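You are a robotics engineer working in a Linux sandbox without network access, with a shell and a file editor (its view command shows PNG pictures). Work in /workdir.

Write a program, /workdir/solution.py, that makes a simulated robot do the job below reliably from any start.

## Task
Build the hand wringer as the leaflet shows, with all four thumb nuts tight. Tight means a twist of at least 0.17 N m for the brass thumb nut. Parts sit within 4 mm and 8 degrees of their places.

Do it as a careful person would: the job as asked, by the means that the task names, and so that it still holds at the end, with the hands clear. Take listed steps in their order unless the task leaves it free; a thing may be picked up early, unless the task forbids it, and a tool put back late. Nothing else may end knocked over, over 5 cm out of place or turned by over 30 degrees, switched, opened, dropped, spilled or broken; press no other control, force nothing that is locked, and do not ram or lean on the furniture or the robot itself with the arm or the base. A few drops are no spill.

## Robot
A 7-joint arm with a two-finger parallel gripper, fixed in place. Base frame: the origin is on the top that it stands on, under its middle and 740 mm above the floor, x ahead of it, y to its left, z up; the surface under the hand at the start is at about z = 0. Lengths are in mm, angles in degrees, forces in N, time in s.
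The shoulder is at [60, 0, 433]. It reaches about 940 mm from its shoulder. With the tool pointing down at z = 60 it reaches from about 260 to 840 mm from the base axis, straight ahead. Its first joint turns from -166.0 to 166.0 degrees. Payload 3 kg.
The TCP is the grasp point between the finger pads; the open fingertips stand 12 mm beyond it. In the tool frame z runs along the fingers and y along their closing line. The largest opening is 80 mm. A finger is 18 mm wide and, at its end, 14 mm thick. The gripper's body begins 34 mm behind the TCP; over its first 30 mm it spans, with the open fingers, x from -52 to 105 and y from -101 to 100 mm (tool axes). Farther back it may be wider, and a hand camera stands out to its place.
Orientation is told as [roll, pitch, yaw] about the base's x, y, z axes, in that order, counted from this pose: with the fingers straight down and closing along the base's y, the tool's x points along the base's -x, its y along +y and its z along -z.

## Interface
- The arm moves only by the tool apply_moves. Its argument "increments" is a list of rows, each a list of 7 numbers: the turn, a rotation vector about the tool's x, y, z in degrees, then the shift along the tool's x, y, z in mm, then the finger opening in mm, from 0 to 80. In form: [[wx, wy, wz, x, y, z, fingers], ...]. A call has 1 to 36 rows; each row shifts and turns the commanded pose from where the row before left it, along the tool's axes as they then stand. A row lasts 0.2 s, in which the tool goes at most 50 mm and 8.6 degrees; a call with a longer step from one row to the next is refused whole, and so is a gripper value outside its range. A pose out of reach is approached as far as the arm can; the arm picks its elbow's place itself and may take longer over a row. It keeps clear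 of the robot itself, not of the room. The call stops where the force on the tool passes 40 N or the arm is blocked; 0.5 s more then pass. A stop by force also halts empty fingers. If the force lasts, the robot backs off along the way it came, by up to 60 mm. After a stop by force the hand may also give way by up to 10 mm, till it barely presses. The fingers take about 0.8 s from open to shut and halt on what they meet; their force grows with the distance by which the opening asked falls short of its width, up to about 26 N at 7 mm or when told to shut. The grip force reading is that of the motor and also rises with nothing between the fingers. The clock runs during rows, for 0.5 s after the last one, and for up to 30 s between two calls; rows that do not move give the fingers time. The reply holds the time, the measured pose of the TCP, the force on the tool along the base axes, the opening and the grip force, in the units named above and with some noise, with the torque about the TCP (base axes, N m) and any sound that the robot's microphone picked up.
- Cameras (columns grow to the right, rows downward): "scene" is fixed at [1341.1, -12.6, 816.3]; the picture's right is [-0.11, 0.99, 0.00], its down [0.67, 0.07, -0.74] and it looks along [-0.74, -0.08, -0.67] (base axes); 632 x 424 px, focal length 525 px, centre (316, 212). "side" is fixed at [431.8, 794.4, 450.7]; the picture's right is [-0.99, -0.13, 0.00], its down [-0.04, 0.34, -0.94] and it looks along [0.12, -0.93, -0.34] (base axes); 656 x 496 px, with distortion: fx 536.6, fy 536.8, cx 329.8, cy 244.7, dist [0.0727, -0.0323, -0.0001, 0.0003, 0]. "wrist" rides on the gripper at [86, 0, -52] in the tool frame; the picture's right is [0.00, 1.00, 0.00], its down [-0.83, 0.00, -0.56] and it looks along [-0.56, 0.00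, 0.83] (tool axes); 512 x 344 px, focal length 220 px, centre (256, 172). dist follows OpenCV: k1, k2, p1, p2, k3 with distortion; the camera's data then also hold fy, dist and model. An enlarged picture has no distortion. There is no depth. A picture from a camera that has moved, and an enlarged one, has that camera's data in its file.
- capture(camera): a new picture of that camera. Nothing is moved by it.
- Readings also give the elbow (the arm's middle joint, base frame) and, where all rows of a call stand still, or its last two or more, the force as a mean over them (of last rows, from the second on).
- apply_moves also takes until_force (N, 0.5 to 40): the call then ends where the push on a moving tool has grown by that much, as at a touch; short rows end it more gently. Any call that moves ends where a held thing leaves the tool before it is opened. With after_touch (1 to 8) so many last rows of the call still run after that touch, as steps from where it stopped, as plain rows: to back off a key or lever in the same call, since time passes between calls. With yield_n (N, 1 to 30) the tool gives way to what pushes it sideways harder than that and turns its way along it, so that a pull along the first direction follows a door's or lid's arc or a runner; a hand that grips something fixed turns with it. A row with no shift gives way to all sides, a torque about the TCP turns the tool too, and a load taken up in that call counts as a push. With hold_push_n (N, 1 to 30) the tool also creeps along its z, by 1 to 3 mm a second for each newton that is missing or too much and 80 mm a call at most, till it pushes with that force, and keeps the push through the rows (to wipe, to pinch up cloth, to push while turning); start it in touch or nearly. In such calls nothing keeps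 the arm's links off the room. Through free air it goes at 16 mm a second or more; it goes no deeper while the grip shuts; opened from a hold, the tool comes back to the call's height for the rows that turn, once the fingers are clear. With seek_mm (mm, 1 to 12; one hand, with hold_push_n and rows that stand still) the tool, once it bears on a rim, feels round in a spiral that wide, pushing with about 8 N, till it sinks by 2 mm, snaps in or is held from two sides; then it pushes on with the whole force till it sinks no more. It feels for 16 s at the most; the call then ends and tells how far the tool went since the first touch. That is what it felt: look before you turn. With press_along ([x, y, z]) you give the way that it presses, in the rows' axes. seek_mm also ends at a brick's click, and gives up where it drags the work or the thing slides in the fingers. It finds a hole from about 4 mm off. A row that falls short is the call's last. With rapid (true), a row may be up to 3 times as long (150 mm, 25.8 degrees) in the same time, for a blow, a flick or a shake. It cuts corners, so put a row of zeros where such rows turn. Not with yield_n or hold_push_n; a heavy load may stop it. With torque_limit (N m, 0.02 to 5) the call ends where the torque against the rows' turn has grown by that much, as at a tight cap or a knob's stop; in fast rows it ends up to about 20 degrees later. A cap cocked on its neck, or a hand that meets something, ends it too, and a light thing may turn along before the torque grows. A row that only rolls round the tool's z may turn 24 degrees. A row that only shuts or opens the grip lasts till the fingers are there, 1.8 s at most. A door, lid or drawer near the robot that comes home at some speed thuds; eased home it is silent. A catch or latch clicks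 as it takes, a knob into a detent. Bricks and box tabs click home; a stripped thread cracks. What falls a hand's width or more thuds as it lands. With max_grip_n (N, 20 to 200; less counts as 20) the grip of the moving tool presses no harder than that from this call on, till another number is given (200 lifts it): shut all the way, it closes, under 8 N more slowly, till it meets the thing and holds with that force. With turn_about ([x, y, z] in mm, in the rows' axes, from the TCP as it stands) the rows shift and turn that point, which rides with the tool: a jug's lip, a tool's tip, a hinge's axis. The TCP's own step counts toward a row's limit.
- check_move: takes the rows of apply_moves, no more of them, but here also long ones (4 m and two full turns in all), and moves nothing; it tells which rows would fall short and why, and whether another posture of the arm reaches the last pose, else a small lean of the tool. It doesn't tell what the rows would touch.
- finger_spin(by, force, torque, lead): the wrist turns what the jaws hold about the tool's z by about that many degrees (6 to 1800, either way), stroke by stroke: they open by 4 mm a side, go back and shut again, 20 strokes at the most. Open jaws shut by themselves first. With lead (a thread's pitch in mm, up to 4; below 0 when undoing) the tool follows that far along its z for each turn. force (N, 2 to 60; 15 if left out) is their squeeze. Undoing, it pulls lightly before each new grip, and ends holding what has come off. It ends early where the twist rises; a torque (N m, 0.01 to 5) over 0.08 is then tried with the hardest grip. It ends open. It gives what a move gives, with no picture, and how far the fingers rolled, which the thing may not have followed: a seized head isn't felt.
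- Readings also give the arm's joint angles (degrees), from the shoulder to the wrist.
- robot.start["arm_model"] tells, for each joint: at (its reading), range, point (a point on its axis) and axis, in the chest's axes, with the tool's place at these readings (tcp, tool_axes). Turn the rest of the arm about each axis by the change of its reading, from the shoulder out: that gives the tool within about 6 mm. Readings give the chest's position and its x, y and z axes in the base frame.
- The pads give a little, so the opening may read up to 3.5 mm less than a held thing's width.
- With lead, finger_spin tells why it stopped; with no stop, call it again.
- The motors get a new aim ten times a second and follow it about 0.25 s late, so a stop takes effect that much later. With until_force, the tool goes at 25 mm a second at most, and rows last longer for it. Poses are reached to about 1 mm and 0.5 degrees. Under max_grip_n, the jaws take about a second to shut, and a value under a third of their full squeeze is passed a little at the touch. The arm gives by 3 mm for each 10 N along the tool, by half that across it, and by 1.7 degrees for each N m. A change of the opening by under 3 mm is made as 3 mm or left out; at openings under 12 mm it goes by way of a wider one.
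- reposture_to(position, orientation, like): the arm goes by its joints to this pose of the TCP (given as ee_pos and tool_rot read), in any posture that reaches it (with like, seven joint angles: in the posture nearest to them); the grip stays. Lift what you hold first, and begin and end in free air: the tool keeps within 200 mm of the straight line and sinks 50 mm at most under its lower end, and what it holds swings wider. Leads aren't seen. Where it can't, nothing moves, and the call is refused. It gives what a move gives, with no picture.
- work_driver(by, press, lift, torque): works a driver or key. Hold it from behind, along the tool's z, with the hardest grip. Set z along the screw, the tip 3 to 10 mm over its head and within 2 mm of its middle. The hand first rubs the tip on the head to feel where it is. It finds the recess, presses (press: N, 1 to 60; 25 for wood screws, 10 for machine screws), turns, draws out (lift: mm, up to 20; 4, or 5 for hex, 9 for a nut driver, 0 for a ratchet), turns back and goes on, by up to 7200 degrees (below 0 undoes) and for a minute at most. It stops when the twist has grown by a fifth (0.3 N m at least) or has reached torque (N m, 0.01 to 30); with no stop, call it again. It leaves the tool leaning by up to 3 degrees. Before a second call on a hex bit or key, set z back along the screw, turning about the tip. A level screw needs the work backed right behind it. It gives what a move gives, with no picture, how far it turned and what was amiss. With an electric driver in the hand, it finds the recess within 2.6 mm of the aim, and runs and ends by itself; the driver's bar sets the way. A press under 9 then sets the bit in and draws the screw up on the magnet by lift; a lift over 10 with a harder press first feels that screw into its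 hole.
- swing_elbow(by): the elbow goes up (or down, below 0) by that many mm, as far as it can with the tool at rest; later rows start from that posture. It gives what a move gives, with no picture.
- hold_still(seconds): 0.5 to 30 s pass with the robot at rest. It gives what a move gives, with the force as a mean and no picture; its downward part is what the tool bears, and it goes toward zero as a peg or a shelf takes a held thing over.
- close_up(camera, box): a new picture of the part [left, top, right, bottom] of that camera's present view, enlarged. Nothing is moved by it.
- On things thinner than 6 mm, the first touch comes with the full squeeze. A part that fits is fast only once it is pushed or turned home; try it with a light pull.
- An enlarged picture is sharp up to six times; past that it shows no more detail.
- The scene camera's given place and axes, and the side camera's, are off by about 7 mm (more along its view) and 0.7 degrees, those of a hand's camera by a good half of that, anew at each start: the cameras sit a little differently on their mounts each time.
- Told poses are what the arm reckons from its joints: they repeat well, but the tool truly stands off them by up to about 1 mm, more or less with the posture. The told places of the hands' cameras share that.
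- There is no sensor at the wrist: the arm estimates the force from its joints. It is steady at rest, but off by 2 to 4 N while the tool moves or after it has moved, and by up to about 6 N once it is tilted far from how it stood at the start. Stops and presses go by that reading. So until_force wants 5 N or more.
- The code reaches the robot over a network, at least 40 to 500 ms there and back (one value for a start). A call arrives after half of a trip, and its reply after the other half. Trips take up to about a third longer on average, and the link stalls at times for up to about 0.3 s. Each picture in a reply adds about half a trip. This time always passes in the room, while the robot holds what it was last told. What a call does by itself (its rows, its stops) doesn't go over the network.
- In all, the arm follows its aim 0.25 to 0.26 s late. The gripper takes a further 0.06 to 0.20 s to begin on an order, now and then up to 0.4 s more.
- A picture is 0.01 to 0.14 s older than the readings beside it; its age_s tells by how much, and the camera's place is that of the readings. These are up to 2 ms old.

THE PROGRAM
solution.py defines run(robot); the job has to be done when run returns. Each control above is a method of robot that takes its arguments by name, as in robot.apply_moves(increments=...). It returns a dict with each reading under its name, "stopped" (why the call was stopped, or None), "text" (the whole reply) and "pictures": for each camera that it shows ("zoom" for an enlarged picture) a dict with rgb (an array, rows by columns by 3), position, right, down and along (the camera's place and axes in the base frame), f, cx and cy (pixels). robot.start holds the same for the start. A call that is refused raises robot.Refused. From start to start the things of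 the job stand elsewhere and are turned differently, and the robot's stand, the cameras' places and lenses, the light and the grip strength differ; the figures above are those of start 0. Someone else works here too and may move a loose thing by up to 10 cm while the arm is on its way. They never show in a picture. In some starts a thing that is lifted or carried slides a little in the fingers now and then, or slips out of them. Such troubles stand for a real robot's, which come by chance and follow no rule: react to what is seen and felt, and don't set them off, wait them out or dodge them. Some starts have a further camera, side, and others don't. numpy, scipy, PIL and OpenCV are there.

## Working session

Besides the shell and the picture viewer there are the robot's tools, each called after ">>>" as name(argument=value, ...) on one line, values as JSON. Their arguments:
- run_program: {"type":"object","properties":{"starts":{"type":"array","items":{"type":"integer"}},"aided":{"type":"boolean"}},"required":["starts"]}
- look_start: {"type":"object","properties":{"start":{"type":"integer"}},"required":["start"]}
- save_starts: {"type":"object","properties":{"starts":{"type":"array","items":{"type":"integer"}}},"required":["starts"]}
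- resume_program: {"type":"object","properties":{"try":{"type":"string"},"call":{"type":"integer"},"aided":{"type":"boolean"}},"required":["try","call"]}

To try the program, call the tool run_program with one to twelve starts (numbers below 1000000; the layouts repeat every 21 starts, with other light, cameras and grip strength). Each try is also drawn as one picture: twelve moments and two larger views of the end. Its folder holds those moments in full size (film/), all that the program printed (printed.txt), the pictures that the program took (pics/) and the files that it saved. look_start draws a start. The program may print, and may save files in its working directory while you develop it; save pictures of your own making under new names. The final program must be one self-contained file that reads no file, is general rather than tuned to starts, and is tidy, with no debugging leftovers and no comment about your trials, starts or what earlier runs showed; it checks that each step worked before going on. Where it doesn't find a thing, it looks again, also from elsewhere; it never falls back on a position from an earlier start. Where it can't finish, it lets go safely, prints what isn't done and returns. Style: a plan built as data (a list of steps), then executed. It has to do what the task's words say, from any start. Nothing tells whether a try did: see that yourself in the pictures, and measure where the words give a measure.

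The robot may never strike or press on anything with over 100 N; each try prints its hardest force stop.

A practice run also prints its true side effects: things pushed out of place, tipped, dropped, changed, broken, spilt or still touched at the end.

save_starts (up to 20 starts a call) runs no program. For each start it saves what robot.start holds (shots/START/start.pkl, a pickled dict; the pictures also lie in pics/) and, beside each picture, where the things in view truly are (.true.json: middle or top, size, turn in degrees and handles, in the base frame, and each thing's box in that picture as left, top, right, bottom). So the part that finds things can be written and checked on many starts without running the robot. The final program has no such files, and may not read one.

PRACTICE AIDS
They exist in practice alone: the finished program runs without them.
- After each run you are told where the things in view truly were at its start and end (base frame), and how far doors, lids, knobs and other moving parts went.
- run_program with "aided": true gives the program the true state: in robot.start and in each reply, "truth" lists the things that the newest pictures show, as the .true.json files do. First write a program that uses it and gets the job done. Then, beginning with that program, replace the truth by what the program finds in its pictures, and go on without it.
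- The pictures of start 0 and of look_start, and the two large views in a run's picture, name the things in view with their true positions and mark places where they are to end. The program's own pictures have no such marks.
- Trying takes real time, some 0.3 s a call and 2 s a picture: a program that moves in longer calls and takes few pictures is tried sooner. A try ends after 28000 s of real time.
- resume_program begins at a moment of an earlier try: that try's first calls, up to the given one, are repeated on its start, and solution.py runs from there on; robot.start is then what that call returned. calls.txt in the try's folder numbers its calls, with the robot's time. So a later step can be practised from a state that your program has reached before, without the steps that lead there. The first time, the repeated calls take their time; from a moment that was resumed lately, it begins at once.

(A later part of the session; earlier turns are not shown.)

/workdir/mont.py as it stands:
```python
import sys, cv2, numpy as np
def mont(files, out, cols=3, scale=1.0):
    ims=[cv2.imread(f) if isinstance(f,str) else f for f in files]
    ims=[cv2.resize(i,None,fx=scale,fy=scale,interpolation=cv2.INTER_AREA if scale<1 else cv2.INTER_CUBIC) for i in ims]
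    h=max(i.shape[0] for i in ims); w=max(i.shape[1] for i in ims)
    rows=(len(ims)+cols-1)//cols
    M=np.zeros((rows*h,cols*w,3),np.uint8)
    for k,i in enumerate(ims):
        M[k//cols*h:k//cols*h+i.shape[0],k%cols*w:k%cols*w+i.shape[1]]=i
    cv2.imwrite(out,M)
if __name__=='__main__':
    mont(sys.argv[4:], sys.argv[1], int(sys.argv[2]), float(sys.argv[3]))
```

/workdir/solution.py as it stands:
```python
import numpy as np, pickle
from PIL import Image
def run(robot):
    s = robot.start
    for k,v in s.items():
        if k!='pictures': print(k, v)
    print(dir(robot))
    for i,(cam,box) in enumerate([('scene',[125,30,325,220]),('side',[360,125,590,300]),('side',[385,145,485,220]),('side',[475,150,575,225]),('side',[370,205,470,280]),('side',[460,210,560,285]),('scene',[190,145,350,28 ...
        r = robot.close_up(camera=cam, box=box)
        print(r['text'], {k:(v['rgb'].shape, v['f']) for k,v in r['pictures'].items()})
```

View /workdir/v/a.png

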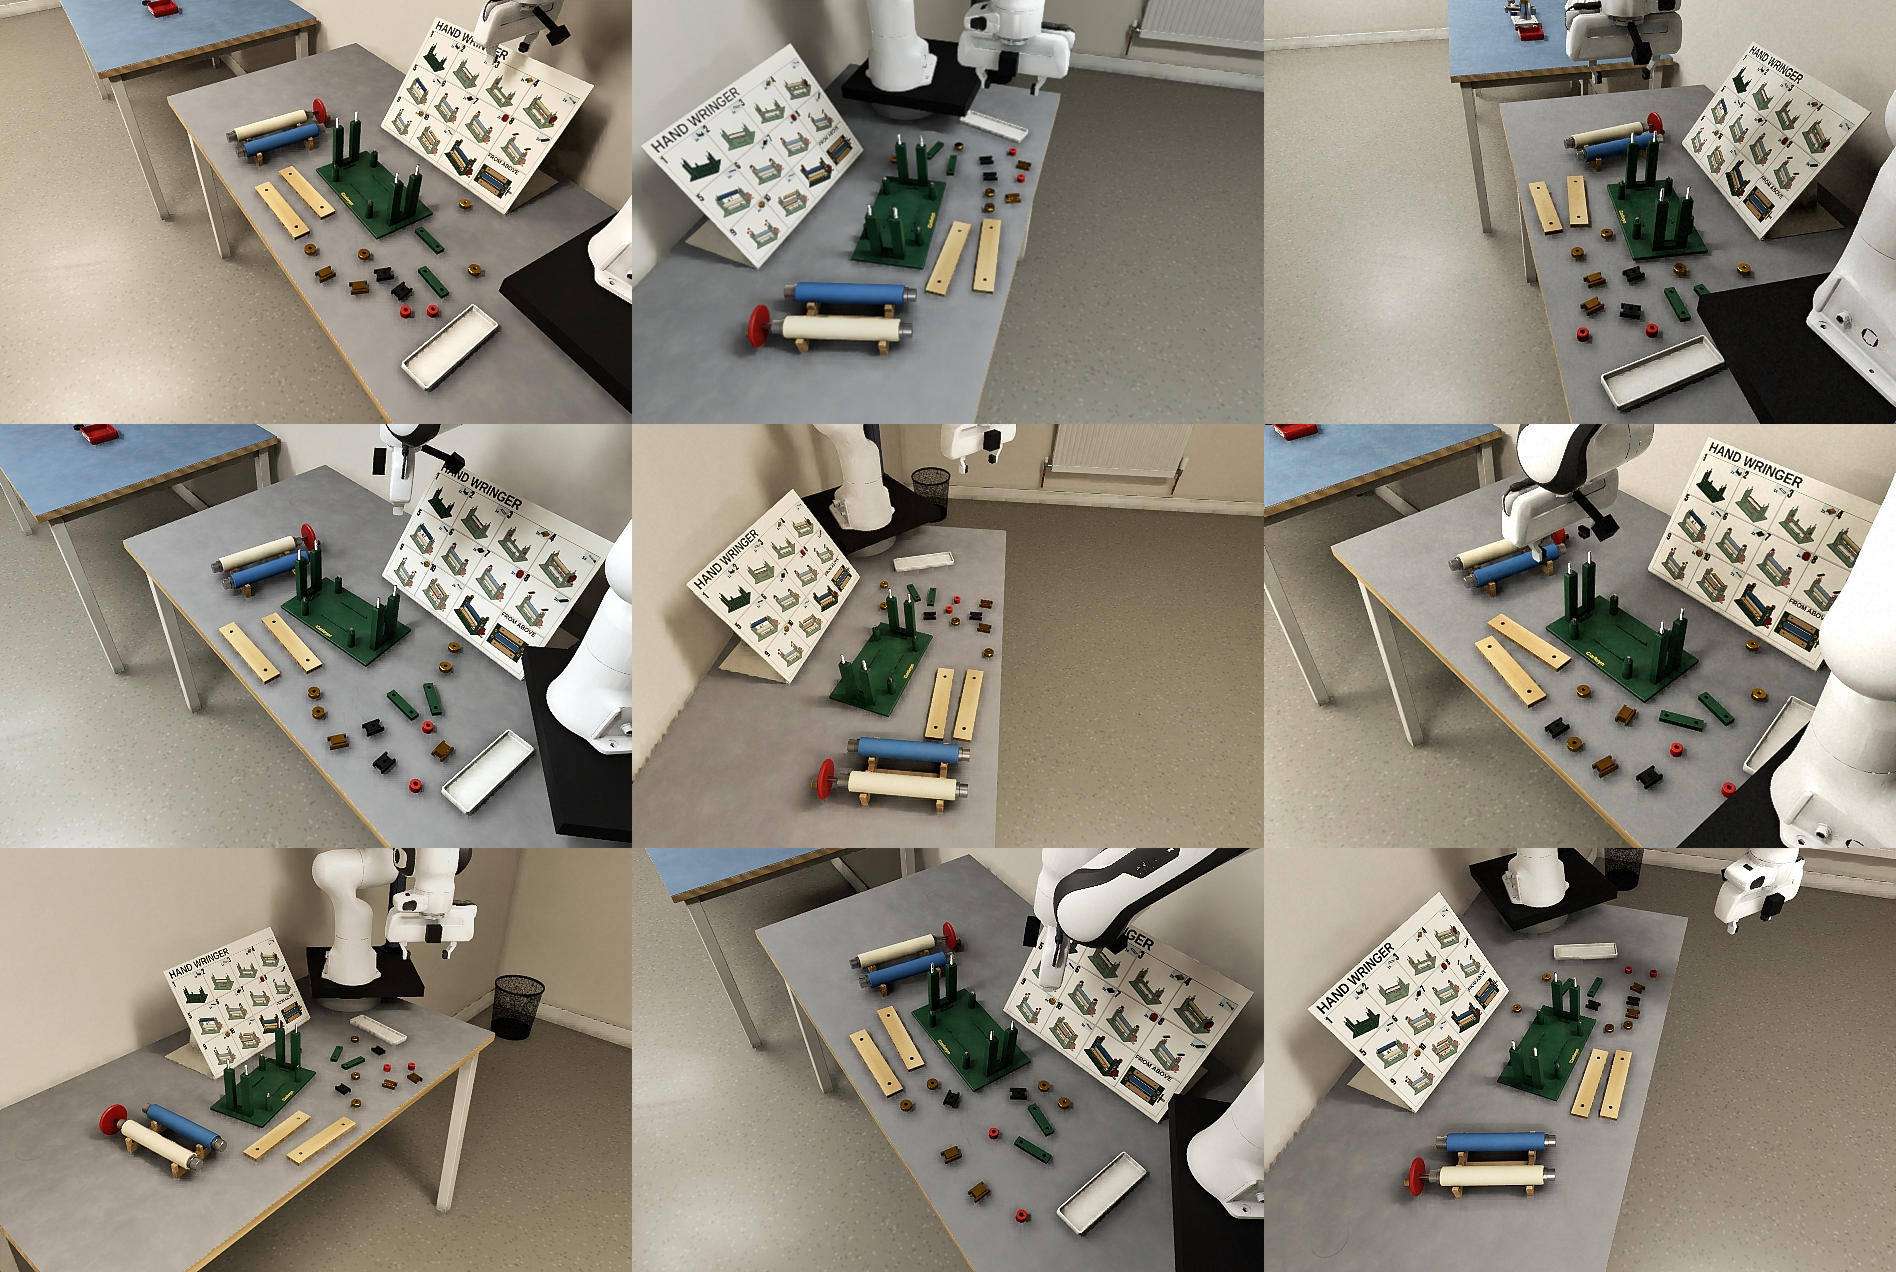

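View /workdir/v/b.png

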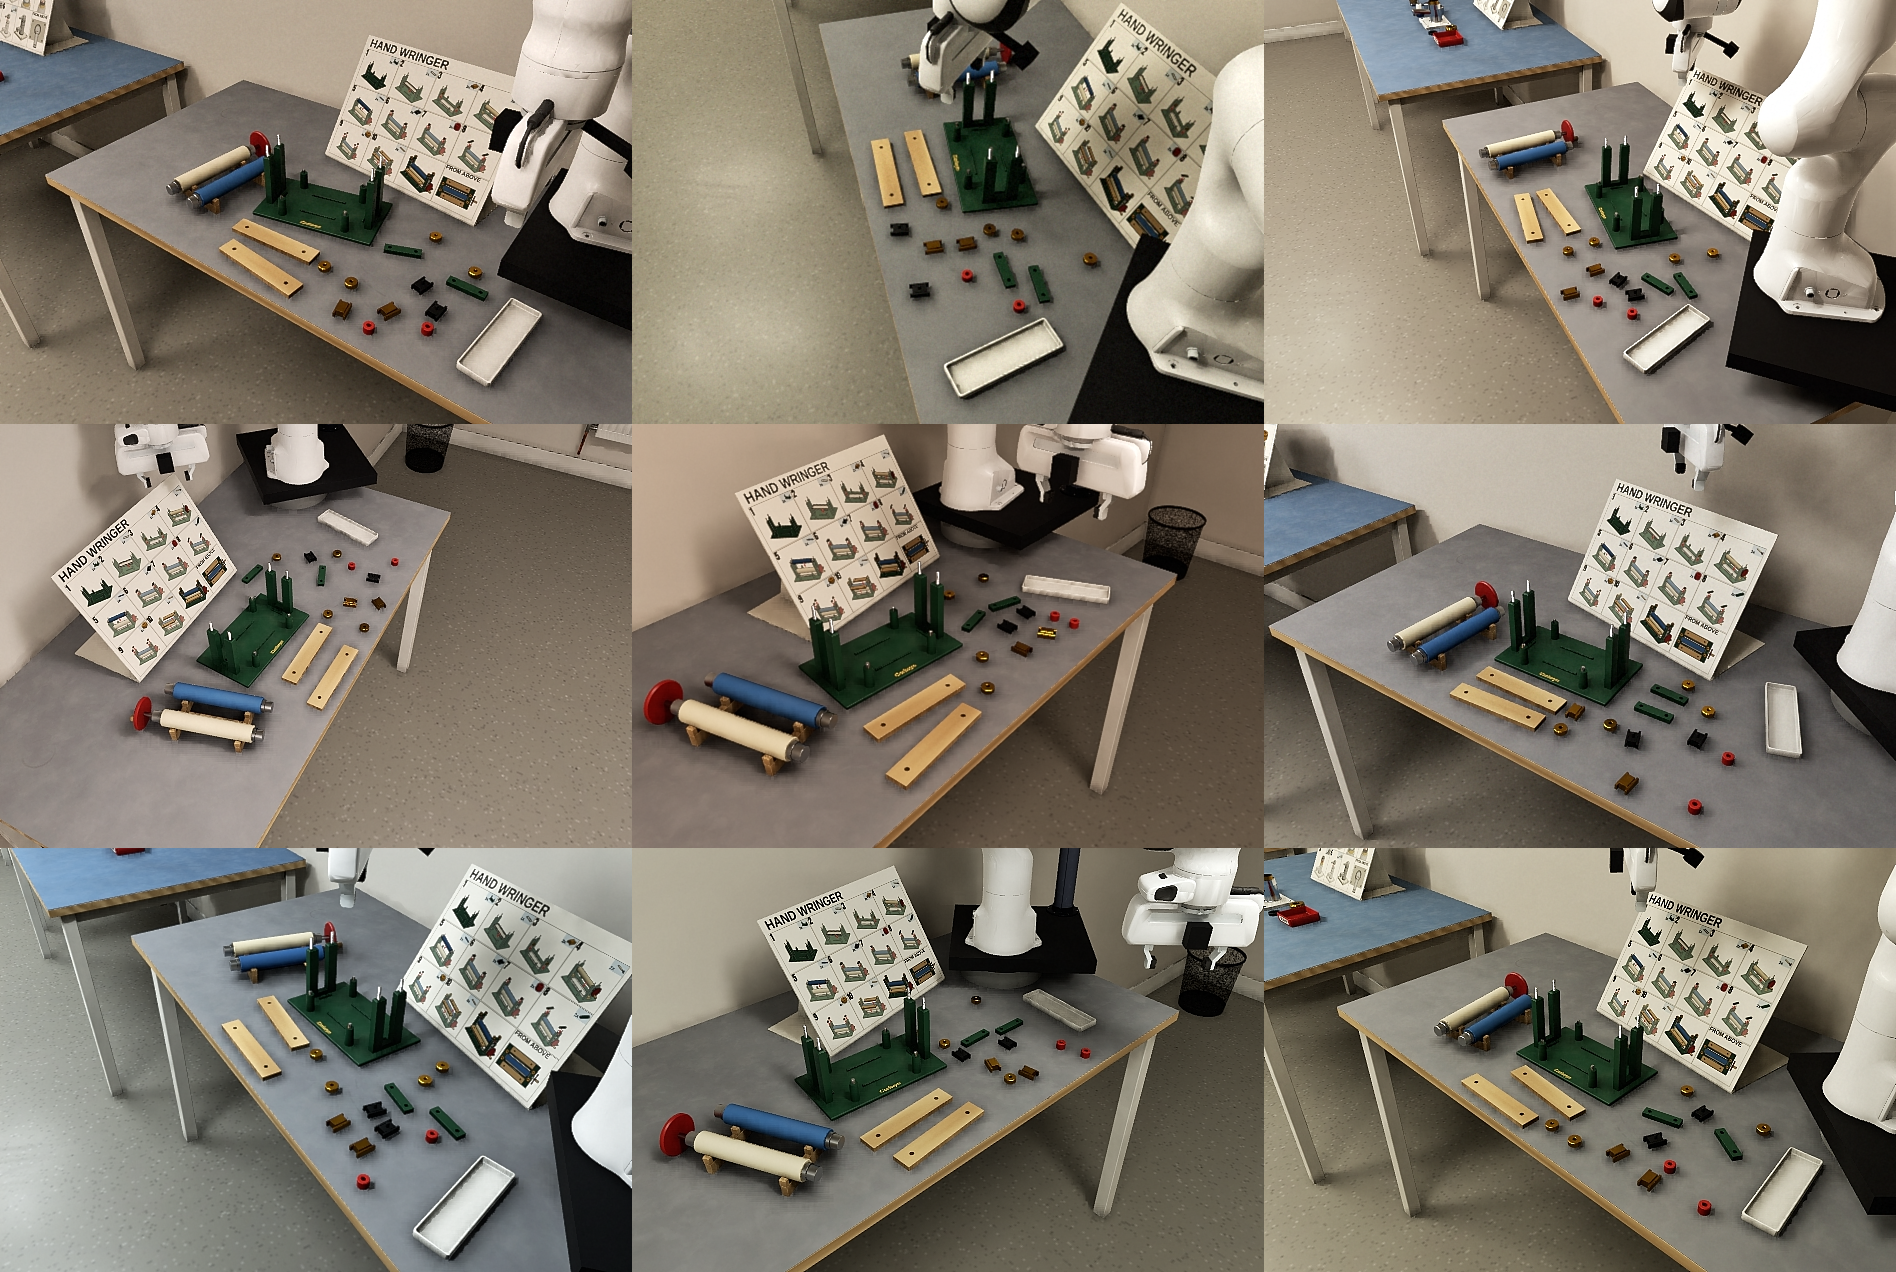

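```bash
cd /workdir; python3 mont.py v/a.png 2 1.4 runs/002_start0/pics/00{4,5,6,1}_zoom.png
```

```text
(no output)
```

View /workdir/v/a.png

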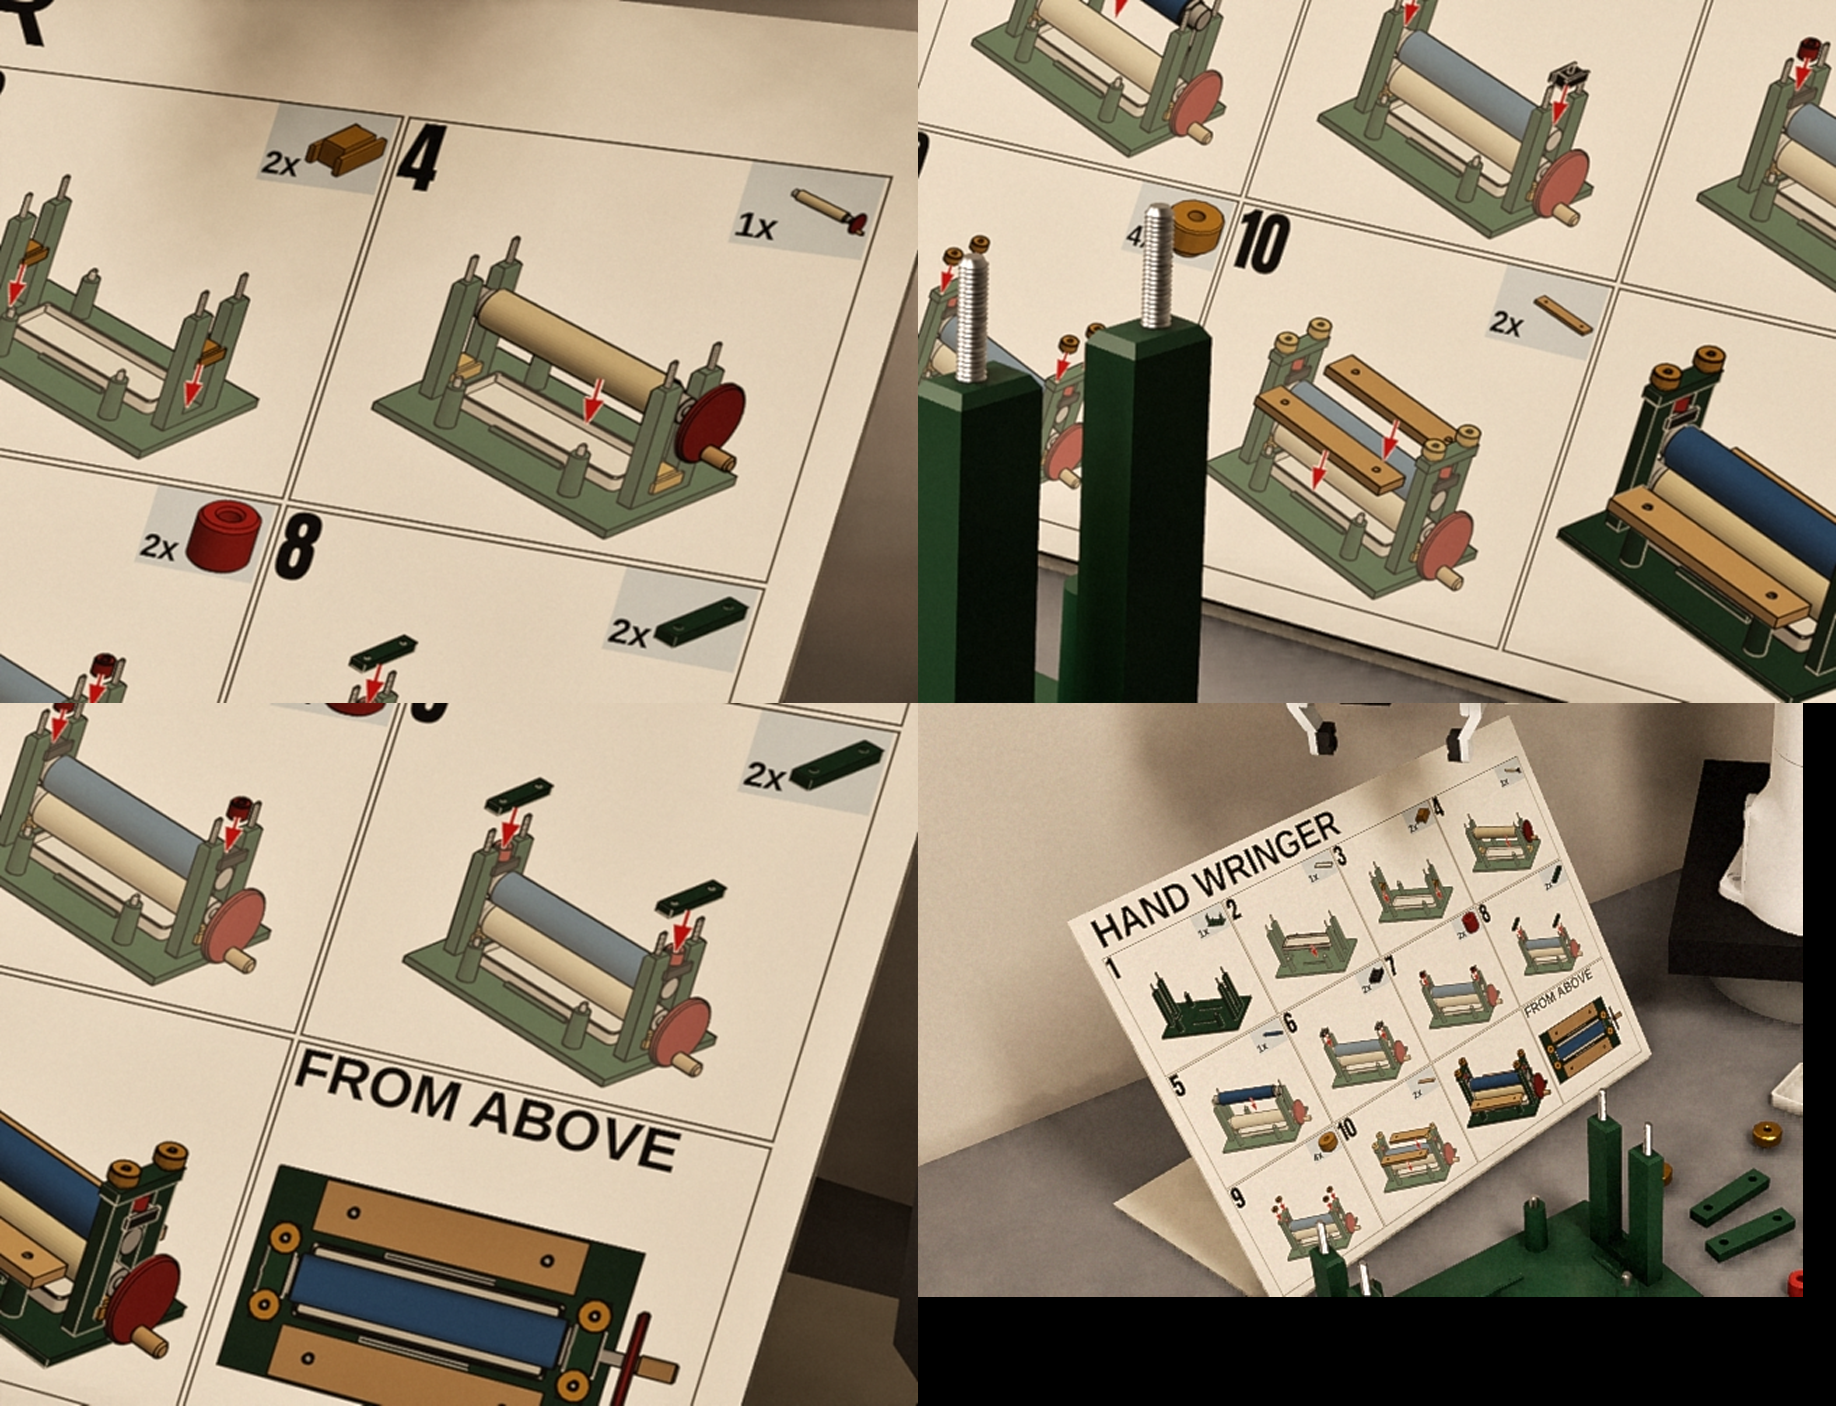

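>>> save_starts(starts=[21,22,23,24,25,26,27,28,29,30,31,32,33,34,35,36,37,38,39,40])

```text
shots/21: start.pkl, pics/000_scene.true.json, pics/000_wrist.true.json, pics/000_side.true.json
shots/22: start.pkl, pics/000_scene.true.json, pics/000_wrist.true.json, pics/000_side.true.json
shots/23: start.pkl, pics/000_scene.true.json, pics/000_wrist.true.json, pics/000_side.true.json
shots/24: start.pkl, pics/000_scene.true.json, pics/000_wrist.true.json, pics/000_side.true.json
shots/25: start.pkl, pics/000_scene.true.json, pics/000_wrist.true.json, pics/000_side.true.json
shots/26: start.pkl, pics/000_scene.true.json, pics/000_wrist.true.json, pics/000_side.true.json
shots/27: start.pkl, pics/000_scene.true.json, pics/000_wrist.true.json, pics/000_side.true.json
shots/28: start.pkl, pics/000_scene.true.json, pics/000_wrist.true.json, pics/000_side.true.json
shots/29: start.pkl, pics/000_scene.true.json, pics/000_wrist.true.json, pics/000_side.true.json
shots/30: start.pkl, pics/000_scene.true.json, pics/000_wrist.true.json, pics/000_side.true.json
shots/31: start.pkl, pics/000_scene.true.json, pics/000_wrist.true.json, pics/000_side.true.json
shots/32: start.pkl, pics/000_scene.true.json, pics/000_wrist.true.json, pics/000_side.true.json
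shots/33: start.pkl, pics/000_scene.true.json, pics/000_wrist.true.json, pics/000_side.true.json
shots/34: start.pkl, pics/000_scene.true.json, pics/000_wrist.true.json, pics/000_side.true.json
shots/35: start.pkl, pics/000_scene.true.json, pics/000_wrist.true.json, pics/000_side.true.json
shots/36: start.pkl, pics/000_scene.true.json, pics/000_wrist.true.json, pics/000_side.true.json
shots/37: start.pkl, pics/000_scene.true.json, pics/000_wrist.true.json, pics/000_side.true.json
shots/38: start.pkl, pics/000_scene.true.json, pics/000_wrist.true.json, pics/000_side.true.json
shots/39: start.pkl, pics/000_scene.true.json, pics/000_wrist.true.json, pics/000_side.true.json
shots/40: start.pkl, pics/000_scene.true.json, pics/000_wrist.true.json, pics/000_side.true.json
```

```bash
cd /workdir; cat > tr.py <<'EOF'
import pickle, json, numpy as np
def load(s):
    d=pickle.load(open(f'/workdir/shots/{s}/start.pkl','rb'))
    th={}
    for c in d['pictures']:
        for t in json.load(open(f'/workdir/shots/{s}/pics/000_{c}.true.json'))['things']:
            th[(t['name'],tuple(t['centre']))]=t
    return d, list(th.values())
EOF
python3 - <<'EOF'
from tr import *
for s in list(range(20))+list(range(21,41)):
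    d,th=load(s)
    m=d['arm_model']; P=np.array(m['point'])
    c=[t for t in th if t['name']=='crank roller'][0]
    tp=[t for t in th if t['name']=='top roller'][0]
    f=[t for t in th if t['name']=='wringer frame'][0]
    tr=[t for t in th if t['name']=='drip tray']
    a=np.array([np.cos(np.radians(c['yaw'])),np.sin(np.radians(c['yaw']))])
    b=np.array(c['centre'][:2])-28.5*a-P[0,:2]
    rs=[round(np.linalg.norm(b+k*a)) for k in (-60,-30,0,30,60)]
    rad=np.degrees(np.arctan2(b[1],b[0]))
    print(s,list(d['pictures']),P[0],'L',np.round([np.linalg.norm(P[3]-P[1]),np.linalg.norm(P[4]-P[3]),np.linalg.norm(P[6]-P[5]),np.linalg.norm(P[6]-m['tcp'])],1),'crank r',rs,'axis-rad',round(c['yaw']-rad),'top r',round(np.linalg.norm(np.array(tp['centre'][:2])-P[0,:2])),'frame',f['centre'][:2],f['yaw'], 'tray r', [round(np.linalg.norm(np.array(t['centre'][:2])-P[0,:2])) for t in tr], len(th))
EOF
```

```text
0 ['scene', 'wrist', 'side'] [60.  0.  0.] L [326.6 392.7 138.5 100. ] crank r [845, 847, 849, 853, 858] axis-rad -84 top r 778 frame [528.0, -207.0] 136.0 tray r [197] 16
1 ['scene', 'wrist', 'side'] [60.  0.  0.] L [326.6 392.7 138.5 100. ] crank r [865, 851, 838, 826, 814] axis-rad -115 top r 773 frame [524.0, 206.0] 178.0 tray r [329] 16
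2 ['scene', 'wrist', 'side'] [60.  0.  0.] L [326.6 392.8 138.5 100. ] crank r [745, 744, 744, 745, 747] axis-rad -89 top r 672 frame [476.0, 167.0] -173.0 tray r [277] 16
3 ['scene', 'wrist', 'side'] [60.  0.  0.] L [326.6 392.8 138.5 100. ] crank r [759, 756, 754, 753, 753] axis-rad -93 top r 682 frame [472.0, 164.0] 176.0 tray r [284] 16
4 ['scene', 'wrist', 'side'] [60.  0.  0.] L [326.6 392.8 138.5 100. ] crank r [824, 812, 802, 792, 784] axis-rad -110 top r 734 frame [496.0, -270.0] 142.0 tray r [175] 16
5 ['scene', 'wrist', 'side'] [60.  0.  0.] L [326.6 392.8 138.5 100. ] crank r [880, 870, 861, 854, 847] axis-rad -106 top r 793 frame [530.0, -250.0] 122.0 tray r [199] 16
6 ['scene', 'wrist', 'side'] [60.  0.  0.] L [326.6 392.8 138.6 100. ] crank r [835, 832, 829, 828, 828] axis-rad -94 top r 758 frame [517.0, -85.0] -179.0 tray r [172] 16
7 ['scene', 'wrist', 'side'] [60.  0.  0.] L [326.6 392.8 138.5 100. ] crank r [876, 873, 870, 868, 868] axis-rad -94 top r 798 frame [541.0, -266.0] 148.0 tray r [193] 16
8 ['scene', 'wrist', 'side'] [60.  0.  0.] L [326.6 392.7 138.6 100. ] crank r [884, 872, 861, 850, 841] axis-rad -111 top r 793 frame [556.0, -266.0] 134.0 tray r [195] 16
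9 ['scene', 'wrist', 'side'] [60.  0.  0.] L [326.6 392.8 138.6 100. ] crank r [864, 865, 866, 869, 873] axis-rad -86 top r 795 frame [539.0, -217.0] 130.0 tray r [201] 16
10 ['scene', 'wrist', 'side'] [60.  0.  0.] L [326.7 392.8 138.5 100. ] crank r [800, 787, 774, 763, 752] axis-rad -113 top r 709 frame [536.0, 163.0] -168.0 tray r [290] 16
11 ['scene', 'wrist', 'side'] [60.  0.  0.] L [326.7 392.8 138.5 100. ] crank r [826, 819, 814, 809, 806] axis-rad -99 top r 742 frame [478.0, -249.0] 127.0 tray r [243] 16
12 ['scene', 'wrist', 'side'] [60.  0.  0.] L [326.6 392.7 138.6 100. ] crank r [852, 843, 835, 828, 822] axis-rad -105 top r 765 frame [439.0, -237.0] 125.0 tray r [235] 16
13 ['scene', 'wrist', 'side'] [60.  0.  0.] L [326.6 392.8 138.5 100. ] crank r [865, 863, 862, 862, 863] axis-rad -91 top r 790 frame [574.0, -268.0] 131.0 tray r [204] 16
14 ['scene', 'wrist', 'side'] [60.  0.  0.] L [326.7 392.8 138.6 100. ] crank r [820, 820, 820, 822, 825] axis-rad -88 top r 748 frame [557.0, 204.0] 174.0 tray r [337] 16
15 ['scene', 'wrist', 'side'] [60.  0.  0.] L [326.6 392.7 138.5 100. ] crank r [883, 870, 858, 847, 837] axis-rad -113 top r 792 frame [566.0, -245.0] 136.0 tray r [162] 16
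16 ['scene', 'wrist', 'side'] [60.  0.  0.] L [326.6 392.8 138.5 100. ] crank r [885, 874, 864, 855, 847] axis-rad -108 top r 797 frame [496.0, -332.0] 136.0 tray r [213] 16
17 ['scene', 'wrist', 'side'] [60.  0.  0.] L [326.6 392.8 138.5 100. ] crank r [786, 792, 799, 807, 817] axis-rad -75 top r 730 frame [479.0, -265.0] 131.0 tray r [201] 16
18 ['scene', 'wrist', 'side'] [60.  0.  0.] L [326.6 392.7 138.5 100. ] crank r [825, 821, 819, 817, 817] axis-rad -94 top r 746 frame [515.0, -249.0] 136.0 tray r [188] 16
19 ['scene', 'wrist', 'side'] [60.  0.  0.] L [326.6 392.7 138.6 100. ] crank r [854, 845, 838, 831, 825] axis-rad -104 top r 768 frame [571.0, 215.0] 170.0 tray r [291] 16
21 ['scene', 'wrist', 'side'] [60.  0.  0.] L [326.6 392.7 138.5 100. ] crank r [845, 847, 849, 853, 858] axis-rad -84 top r 778 frame [528.0, -207.0] 136.0 tray r [197] 16
22 ['scene', 'wrist', 'side'] [60.  0.  0.] L [326.7 392.8 138.5 100. ] crank r [865, 851, 838, 826, 814] axis-rad -115 top r 773 frame [524.0, 206.0] 178.0 tray r [329] 16
23 ['scene', 'wrist', 'side'] [60.  0.  0.] L [326.6 392.7 138.6 100. ] crank r [745, 744, 744, 745, 747] axis-rad -89 top r 672 frame [476.0, 167.0] -173.0 tray r [277] 16
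24 ['scene', 'wrist', 'side'] [60.  0.  0.] L [326.7 392.8 138.5 100. ] crank r [759, 756, 754, 753, 753] axis-rad -93 top r 682 frame [472.0, 164.0] 176.0 tray r [284] 16
25 ['scene', 'wrist', 'side'] [60.  0.  0.] L [326.7 392.8 138.5 100. ] crank r [824, 812, 802, 792, 784] axis-rad -110 top r 734 frame [496.0, -270.0] 142.0 tray r [175] 16
26 ['scene', 'wrist', 'side'] [60.  0.  0.] L [326.7 392.9 138.5 100. ] crank r [880, 870, 861, 854, 847] axis-rad -106 top r 793 frame [530.0, -250.0] 122.0 tray r [199] 16
27 ['scene', 'wrist', 'side'] [60.  0.  0.] L [326.7 392.8 138.5 100. ] crank r [835, 832, 829, 828, 828] axis-rad -94 top r 758 frame [517.0, -85.0] -179.0 tray r [172] 16
28 ['scene', 'wrist', 'side'] [60.  0.  0.] L [326.6 392.8 138.5 100. ] crank r [876, 872, 869, 868, 867] axis-rad -94 top r 798 frame [541.0, -265.0] 149.0 tray r [193] 16
29 ['scene', 'wrist', 'side'] [60.  0.  0.] L [326.6 392.8 138.6 100. ] crank r [883, 871, 860, 850, 841] axis-rad -111 top r 793 frame [556.0, -265.0] 134.0 tray r [195] 16
30 ['scene', 'wrist', 'side'] [60.  0.  0.] L [326.7 392.8 138.5 100. ] crank r [864, 865, 866, 869, 873] axis-rad -86 top r 795 frame [538.0, -217.0] 130.0 tray r [201] 16
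31 ['scene', 'wrist', 'side'] [60.  0.  0.] L [326.6 392.7 138.6 100. ] crank r [800, 787, 774, 763, 752] axis-rad -113 top r 709 frame [536.0, 163.0] -168.0 tray r [290] 16
32 ['scene', 'wrist', 'side'] [60.  0.  0.] L [326.7 392.8 138.6 100. ] crank r [826, 819, 814, 809, 806] axis-rad -99 top r 742 frame [478.0, -249.0] 127.0 tray r [243] 16
33 ['scene', 'wrist', 'side'] [60.  0.  0.] L [326.6 392.8 138.5 100. ] crank r [852, 843, 835, 828, 822] axis-rad -105 top r 765 frame [439.0, -237.0] 125.0 tray r [235] 16
34 ['scene', 'wrist', 'side'] [60.  0.  0.] L [326.6 392.8 138.5 100. ] crank r [865, 863, 862, 862, 863] axis-rad -91 top r 790 frame [574.0, -268.0] 131.0 tray r [204] 16
35 ['scene', 'wrist', 'side'] [60.  0.  0.] L [326.6 392.7 138.6 100. ] crank r [820, 820, 820, 822, 825] axis-rad -88 top r 748 frame [557.0, 204.0] 174.0 tray r [337] 16
36 ['scene', 'wrist', 'side'] [60.  0.  0.] L [326.7 392.8 138.5 100. ] crank r [883, 870, 858, 847, 837] axis-rad -113 top r 792 frame [566.0, -245.0] 136.0 tray r [162] 16
37 ['scene', 'wrist', 'side'] [60.  0.  0.] L [326.6 392.7 138.6 100. ] crank r [886, 875, 865, 856, 848] axis-rad -108 top r 797 frame [496.0, -332.0] 136.0 tray r [213] 16
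38 ['scene', 'wrist', 'side'] [60.  0.  0.] L [326.6 392.8 138.5 100. ] crank r [786, 792, 799, 807, 817] axis-rad -75 top r 730 frame [479.0, -265.0] 131.0 tray r [201] 16
39 ['scene', 'wrist', 'side'] [60.  0.  0.] L [326.7 392.7 138.6 100. ] crank r [825, 821, 819, 817, 817] axis-rad -94 top r 746 frame [515.0, -249.0] 136.0 tray r [188] 16
40 ['scene', 'wrist', 'side'] [60.  0.  0.] L [326.6 392.8 138.6 100. ] crank r [854, 845, 838, 831, 825] axis-rad -104 top r 768 frame [571.0, 215.0] 170.0 tray r [291] 16
```

```bash
cd /workdir; cat > lib0.py <<'EOF'
import numpy as np, pickle, time
from scipy.spatial.transform import Rotation as Rot
R0 = np.diag([-1.0, 1.0, -1.0])
def rz(a): return Rot.from_euler('z', a, degrees=True).as_matrix()
def ry(a): return Rot.from_euler('y', a, degrees=True).as_matrix()
def rx(a): return Rot.from_euler('x', a, degrees=True).as_matrix()
def down(yaw): return rz(yaw) @ R0
def rot_of(r): return Rot.from_euler('xyz', r['tool_rot'], degrees=True).as_matrix() @ R0
def brief(r):
    return {k: v for k, v in r.items() if k not in ('pictures', 'text', 'truth', 'arm_model', 'chest position', 'chest axes', 'elbow')}
class Arm:
    def __init__(s, robot):
        s.robot = robot; s.take(robot.start); s.w = s.r['width']; s.log = []
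    def take(s, r):
        s.r = r; s.p = np.array(r['ee_pos'], float); s.R = rot_of(r); return r
    def rows(s, p, R, w, mm=45, deg=8, p0=None, Ra=None):
        p0 = s.p if p0 is None else p0; Ra = s.R if Ra is None else Ra
        rv = Rot.from_matrix(Ra.T @ R).as_rotvec(degrees=True)
        n = max(1, int(np.ceil(max(np.linalg.norm(p - p0) / mm, np.linalg.norm(rv) / deg))))
        out = []; Rk = Ra
        for i in range(n):
            out.append([*(rv / n), *(Rk.T @ (p - p0) / n), w])
            Rk = Rk @ Rot.from_rotvec(rv / n, degrees=True).as_matrix()
        return [[float(v) for v in row] for row in out]
    def go(s, p=None, R=None, w=None, mm=45, deg=8, tail=0, **kw):
        p = s.p if p is None else np.array(p, float); R = s.R if R is None else R
        if w is not None: s.w = w
        rows = s.rows(p, R, s.w, mm, deg) + [[0, 0, 0, 0, 0, 0, s.w]] * tail
        for i in range(0, len(rows), 36):
            t0 = time.time()
            r = s.take(s.robot.apply_moves(increments=rows[i:i + 36], **kw))
            if r['stopped']: break
        e = np.degrees(np.linalg.norm(Rot.from_matrix(s.R.T @ R).as_rotvec()))
        print('go', np.round(p, 1), 'err', np.round(s.p - p, 1), round(e, 2), 'F', r['wrist_force'], 'T', r['wrist_torque'], 'w', r['width'], r['gripper_force'], 'q', r['joint angles'], 't', r['t'], 'real %.1f' % (time.time() - t0), r['stopped'] or '')
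        return r
    def zoom(s, P, size, cam='wrist'):
        c = s.r['pictures'][cam] if s.r.get('pictures') and cam in s.r['pictures'] else s.robot.capture(camera=cam)['pictures'][cam]
        d = np.array(P) - c['position']; z = d @ c['along']
        u = c['cx'] + c['f'] * (d @ c['right']) / z; v = c['cy'] + c['f'] * (d @ c['down']) / z
        H, W = c['rgb'].shape[:2]
        hw = min(max(size / 2 * c['f'] / z, W / 12), W / 2); hh = hw * H / W
        u = np.clip(u, hw, W - hw); v = np.clip(v, hh, H - hh)
        r = s.robot.close_up(camera=cam, box=[float(u - hw), float(v - hh), float(u + hw), float(v + hh)])
        s.log.append(dict(pic=r['pictures']['zoom'], p=s.p, R=s.R, q=s.r['joint angles'], P=np.array(P), cam=cam, w=s.r['width']))
        return r
    def save(s, name='log.pkl'):
        pickle.dump(s.log, open(name, 'wb'))
def things(r, name): return [t for t in r['truth'] if t['name'] == name]
EOF
cat > e1.py <<'EOF'
def run(robot):
    a = Arm(robot); S = robot.start
    f = things(S, 'wringer frame')[0]; F = rz(f['yaw']); c = np.array([*f['centre'][:2], 0])
    W = lambda *p: c + F @ np.array(p, float)
    r = a.go([a.p[0], a.p[1], 400]); print(r.keys(), r['pictures'].keys(), r['text'])
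    def look(P, yaw, h, size, tilt=0):
        R = down(yaw) @ ry(tilt)
        cam = np.array([86, 0, -52.]); d = R @ np.array([-0.34, 0, 0.94])
        p = np.array(P) - d * h - R @ cam
        a.go(p, R, tail=1); a.zoom(P, size)
    y = f['yaw'] - 180
    look(W(0, 0, 0), y, 420, 420, 20)
    for k in (-1, 1):
        a.zoom(W(k*110, 0, 120), 120)
    look(W(110, 0, 130), y, 180, 110, 20)
    look(W(-110, 0, 130), y, 180, 110, 20)
    look(W(0, 0, 10), y, 300, 330, 20)
    for n in ('upper block', 'lower block', 'brass thumb nut', 'cheek yoke', 'rubber buffer'):
        t = things(S, n)[-1 if n != 'upper block' else 0]
        a.go([a.p[0], a.p[1], 260])
        a.go([t['centre'][0], t['centre'][1], 260], down(y))
        look(t['centre'], y+20, 150, 70 if n != 'cheek yoke' else 120, 0)
    a.go([a.p[0], a.p[1], 260])
    t = things(S, 'top roller')[0]
    a.go([650, -350, 260], down(y))
    look([765, -400, 40], y, 260, 360, 0)
    a.zoom([800, -330, 30], 140); a.zoom([740, -520, 30], 140)
    for th in (0, 10, 20, 30, 40):
        for r_ in (780, 800, 820, 840, 850, 860):
            az = -30
            p = np.array([60 + r_ * np.cos(np.radians(az)), r_ * np.sin(np.radians(az)), 45])
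            R = rz(az) @ ry(-th) @ down(90)
            rows = a.rows(p, R, 60, 400, 100)
            print(th, r_, robot.check_move(increments=rows)['text'][:300])
    a.save()
EOF
cat lib0.py e1.py > solution.py
```

```text
(no output)
```

>>> run_program(starts=[0], aided=true)

```text
start 0: the program ran to its end; ended at 49 s after 81 calls; force stops 0; side effects: none; picture: runs/004_start0/film.png
truly, at the start (base frame, mm): wringer frame middle [528.0, -207.0, 75.0], turned 136.0 degrees; drip tray middle [248.0, 60.0, 7.0], turned -115.0 degrees; crank roller middle [790.0, -441.0, 40.0], turned -113.0 degrees; top roller middle [735.0, -387.0, 40.0], turned -113.0 degrees; lower block middle [543.0, 64.0, 7.0], turned 124.0 degrees; upper block middle [551.0, -76.0, 11.0], turned 141.0 degrees; rubber buffer middle [460.0, 1.0, 8.0], turned 165.0 degrees; cheek yoke middle [404.0, -39.0, 5.0], turned -140.0 degrees; feed board middle [765.0, -137.0, 5.0], turned 134.0 degrees; lower block middle [498.0, 98.0, 7.0], turned 161.0 degrees; upper block middle [423.0, 21.0, 11.0], turned 136.0 degrees; rubber buffer middle [457.0, 137.0, 8.0], turned 136.0 degrees; cheek yoke middle [362.0, -58.0, 5.0], turned -129.0 degrees; feed board middle [702.0, -166.0, 5.0], turned 137.0 degrees; brass thumb nut middle [345.0, -117.0, 7.0], turned 149.0 degrees; brass thumb nut middle [283.0, -34.0, 7.0], turned 125.0 degrees
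truly, at the end (base frame, mm): wringer frame middle [528.0, -207.0, 75.0], turned 136.0 degrees; drip tray middle [248.0, 60.0, 7.0], turned -115.0 degrees; crank roller middle [790.0, -441.0, 40.0], turned -113.0 degrees; top roller middle [735.0, -387.0, 40.0], turned -113.0 degrees; lower block middle [543.0, 64.0, 7.0], turned 124.0 degrees; upper block middle [551.0, -76.0, 11.0], turned 141.0 degrees; rubber buffer middle [460.0, 1.0, 8.0], turned 165.0 degrees; cheek yoke middle [404.0, -39.0, 5.0], turned -140.0 degrees; feed board middle [765.0, -137.0, 5.0], turned 134.0 degrees; lower block middle [498.0, 98.0, 7.0], turned 161.0 degrees; upper block middle [423.0, 21.0, 11.0], turned 136.0 degrees; rubber buffer middle [457.0, 137.0, 8.0], turned 136.0 degrees; cheek yoke middle [362.0, -58.0, 5.0], turned -129.0 degrees; feed board middle [702.0, -166.0, 5.0], turned 137.0 degrees; brass thumb nut middle [345.0, -117.0, 7.0], turned 149.0 degrees; brass thumb nut middle [283.0, -34.0, 7.0], turned 125.0 degrees
ts end (1 is at the shoulder); short by 109.0 mm and 48.0 degrees; no clear posture reaches the last pose from here)
20 850 would fall short: row 1, 2 (row 1: joint 1 at its end (1 is at the shoulder); short by 112.0 mm and 48.0 degrees; no clear posture reaches the last pose from here)
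20 860 would fall short: row 1, 2 (row 1: joint 1 at its end (1 is at the shoulder); short by 118.0 mm and 50.0 degrees; no clear posture reaches the last pose from here)
30 780 would fall short: row 2 (row 2: joint 1, 2 at its end (1 is at the shoulder); short by 17.0 mm and 8.0 degrees; another posture of the arm reaches the last pose)
30 800 would fall short: row 2 (row 2: joint 1, 2 at its end (1 is at the shoulder); short by 48.0 mm and 23.0 degrees; another posture of the arm reaches the last pose)
30 820 would fall short: row 2 (row 2: joint 1, 2 at its end (1 is at the shoulder); short by 83.0 mm and 39.0 degrees; another posture of the arm reaches the last pose)
30 840 would fall short: row 1, 2 (row 1: joint 1, 2 at its end (1 is at the shoulder); short by 10.0 mm and 4.0 degrees; another posture of the arm reaches the last pose)
30 850 would fall short: row 1, 2 (row 1: joint 1 at its end (1 is at the shoulder); short by 68.0 mm and 30.0 degrees; another posture of the arm reaches the last pose)
30 860 would fall short: row 1, 2 (row 1: joint 1 at its end (1 is at the shoulder); short by 97.0 mm and 42.0 degrees; no clear posture reaches the last pose from here)
40 780 would fall short: row 2 (row 2: joint 1, 2 at its end (1 is at the shoulder); short by 8.0 mm and 3.0 degrees; another posture of the arm reaches the last pose)
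40 800 would fall short: row 2 (row 2: joint 1, 2 at its end (1 is at the shoulder); short by 32.0 mm and 16.0 degrees; another posture of the arm reaches the last pose)
40 820 would fall short: row 2 (row 2: joint 1, 2 at its end (1 is at the shoulder); short by 58.0 mm and 27.0 degrees; another posture of the arm reaches the last pose)
40 840 would fall short: row 2 (row 2: joint 1, 2 at its end (1 is at the shoulder); short by 86.0 mm and 39.0 degrees; another posture of the arm reaches the last pose)
40 850 would fall short: row 2 (row 2: joint 1, 2 at its end (1 is at the shoulder); short by 103.0 mm and 46.0 degrees; another posture of the arm reaches the last pose)
40 860 would fall short: row 2 (row 2: joint 1, 2 at its end (1 is at the shoulder); short by 121.0 mm and 53.0 degrees; another posture of the arm reaches the last pose)
```

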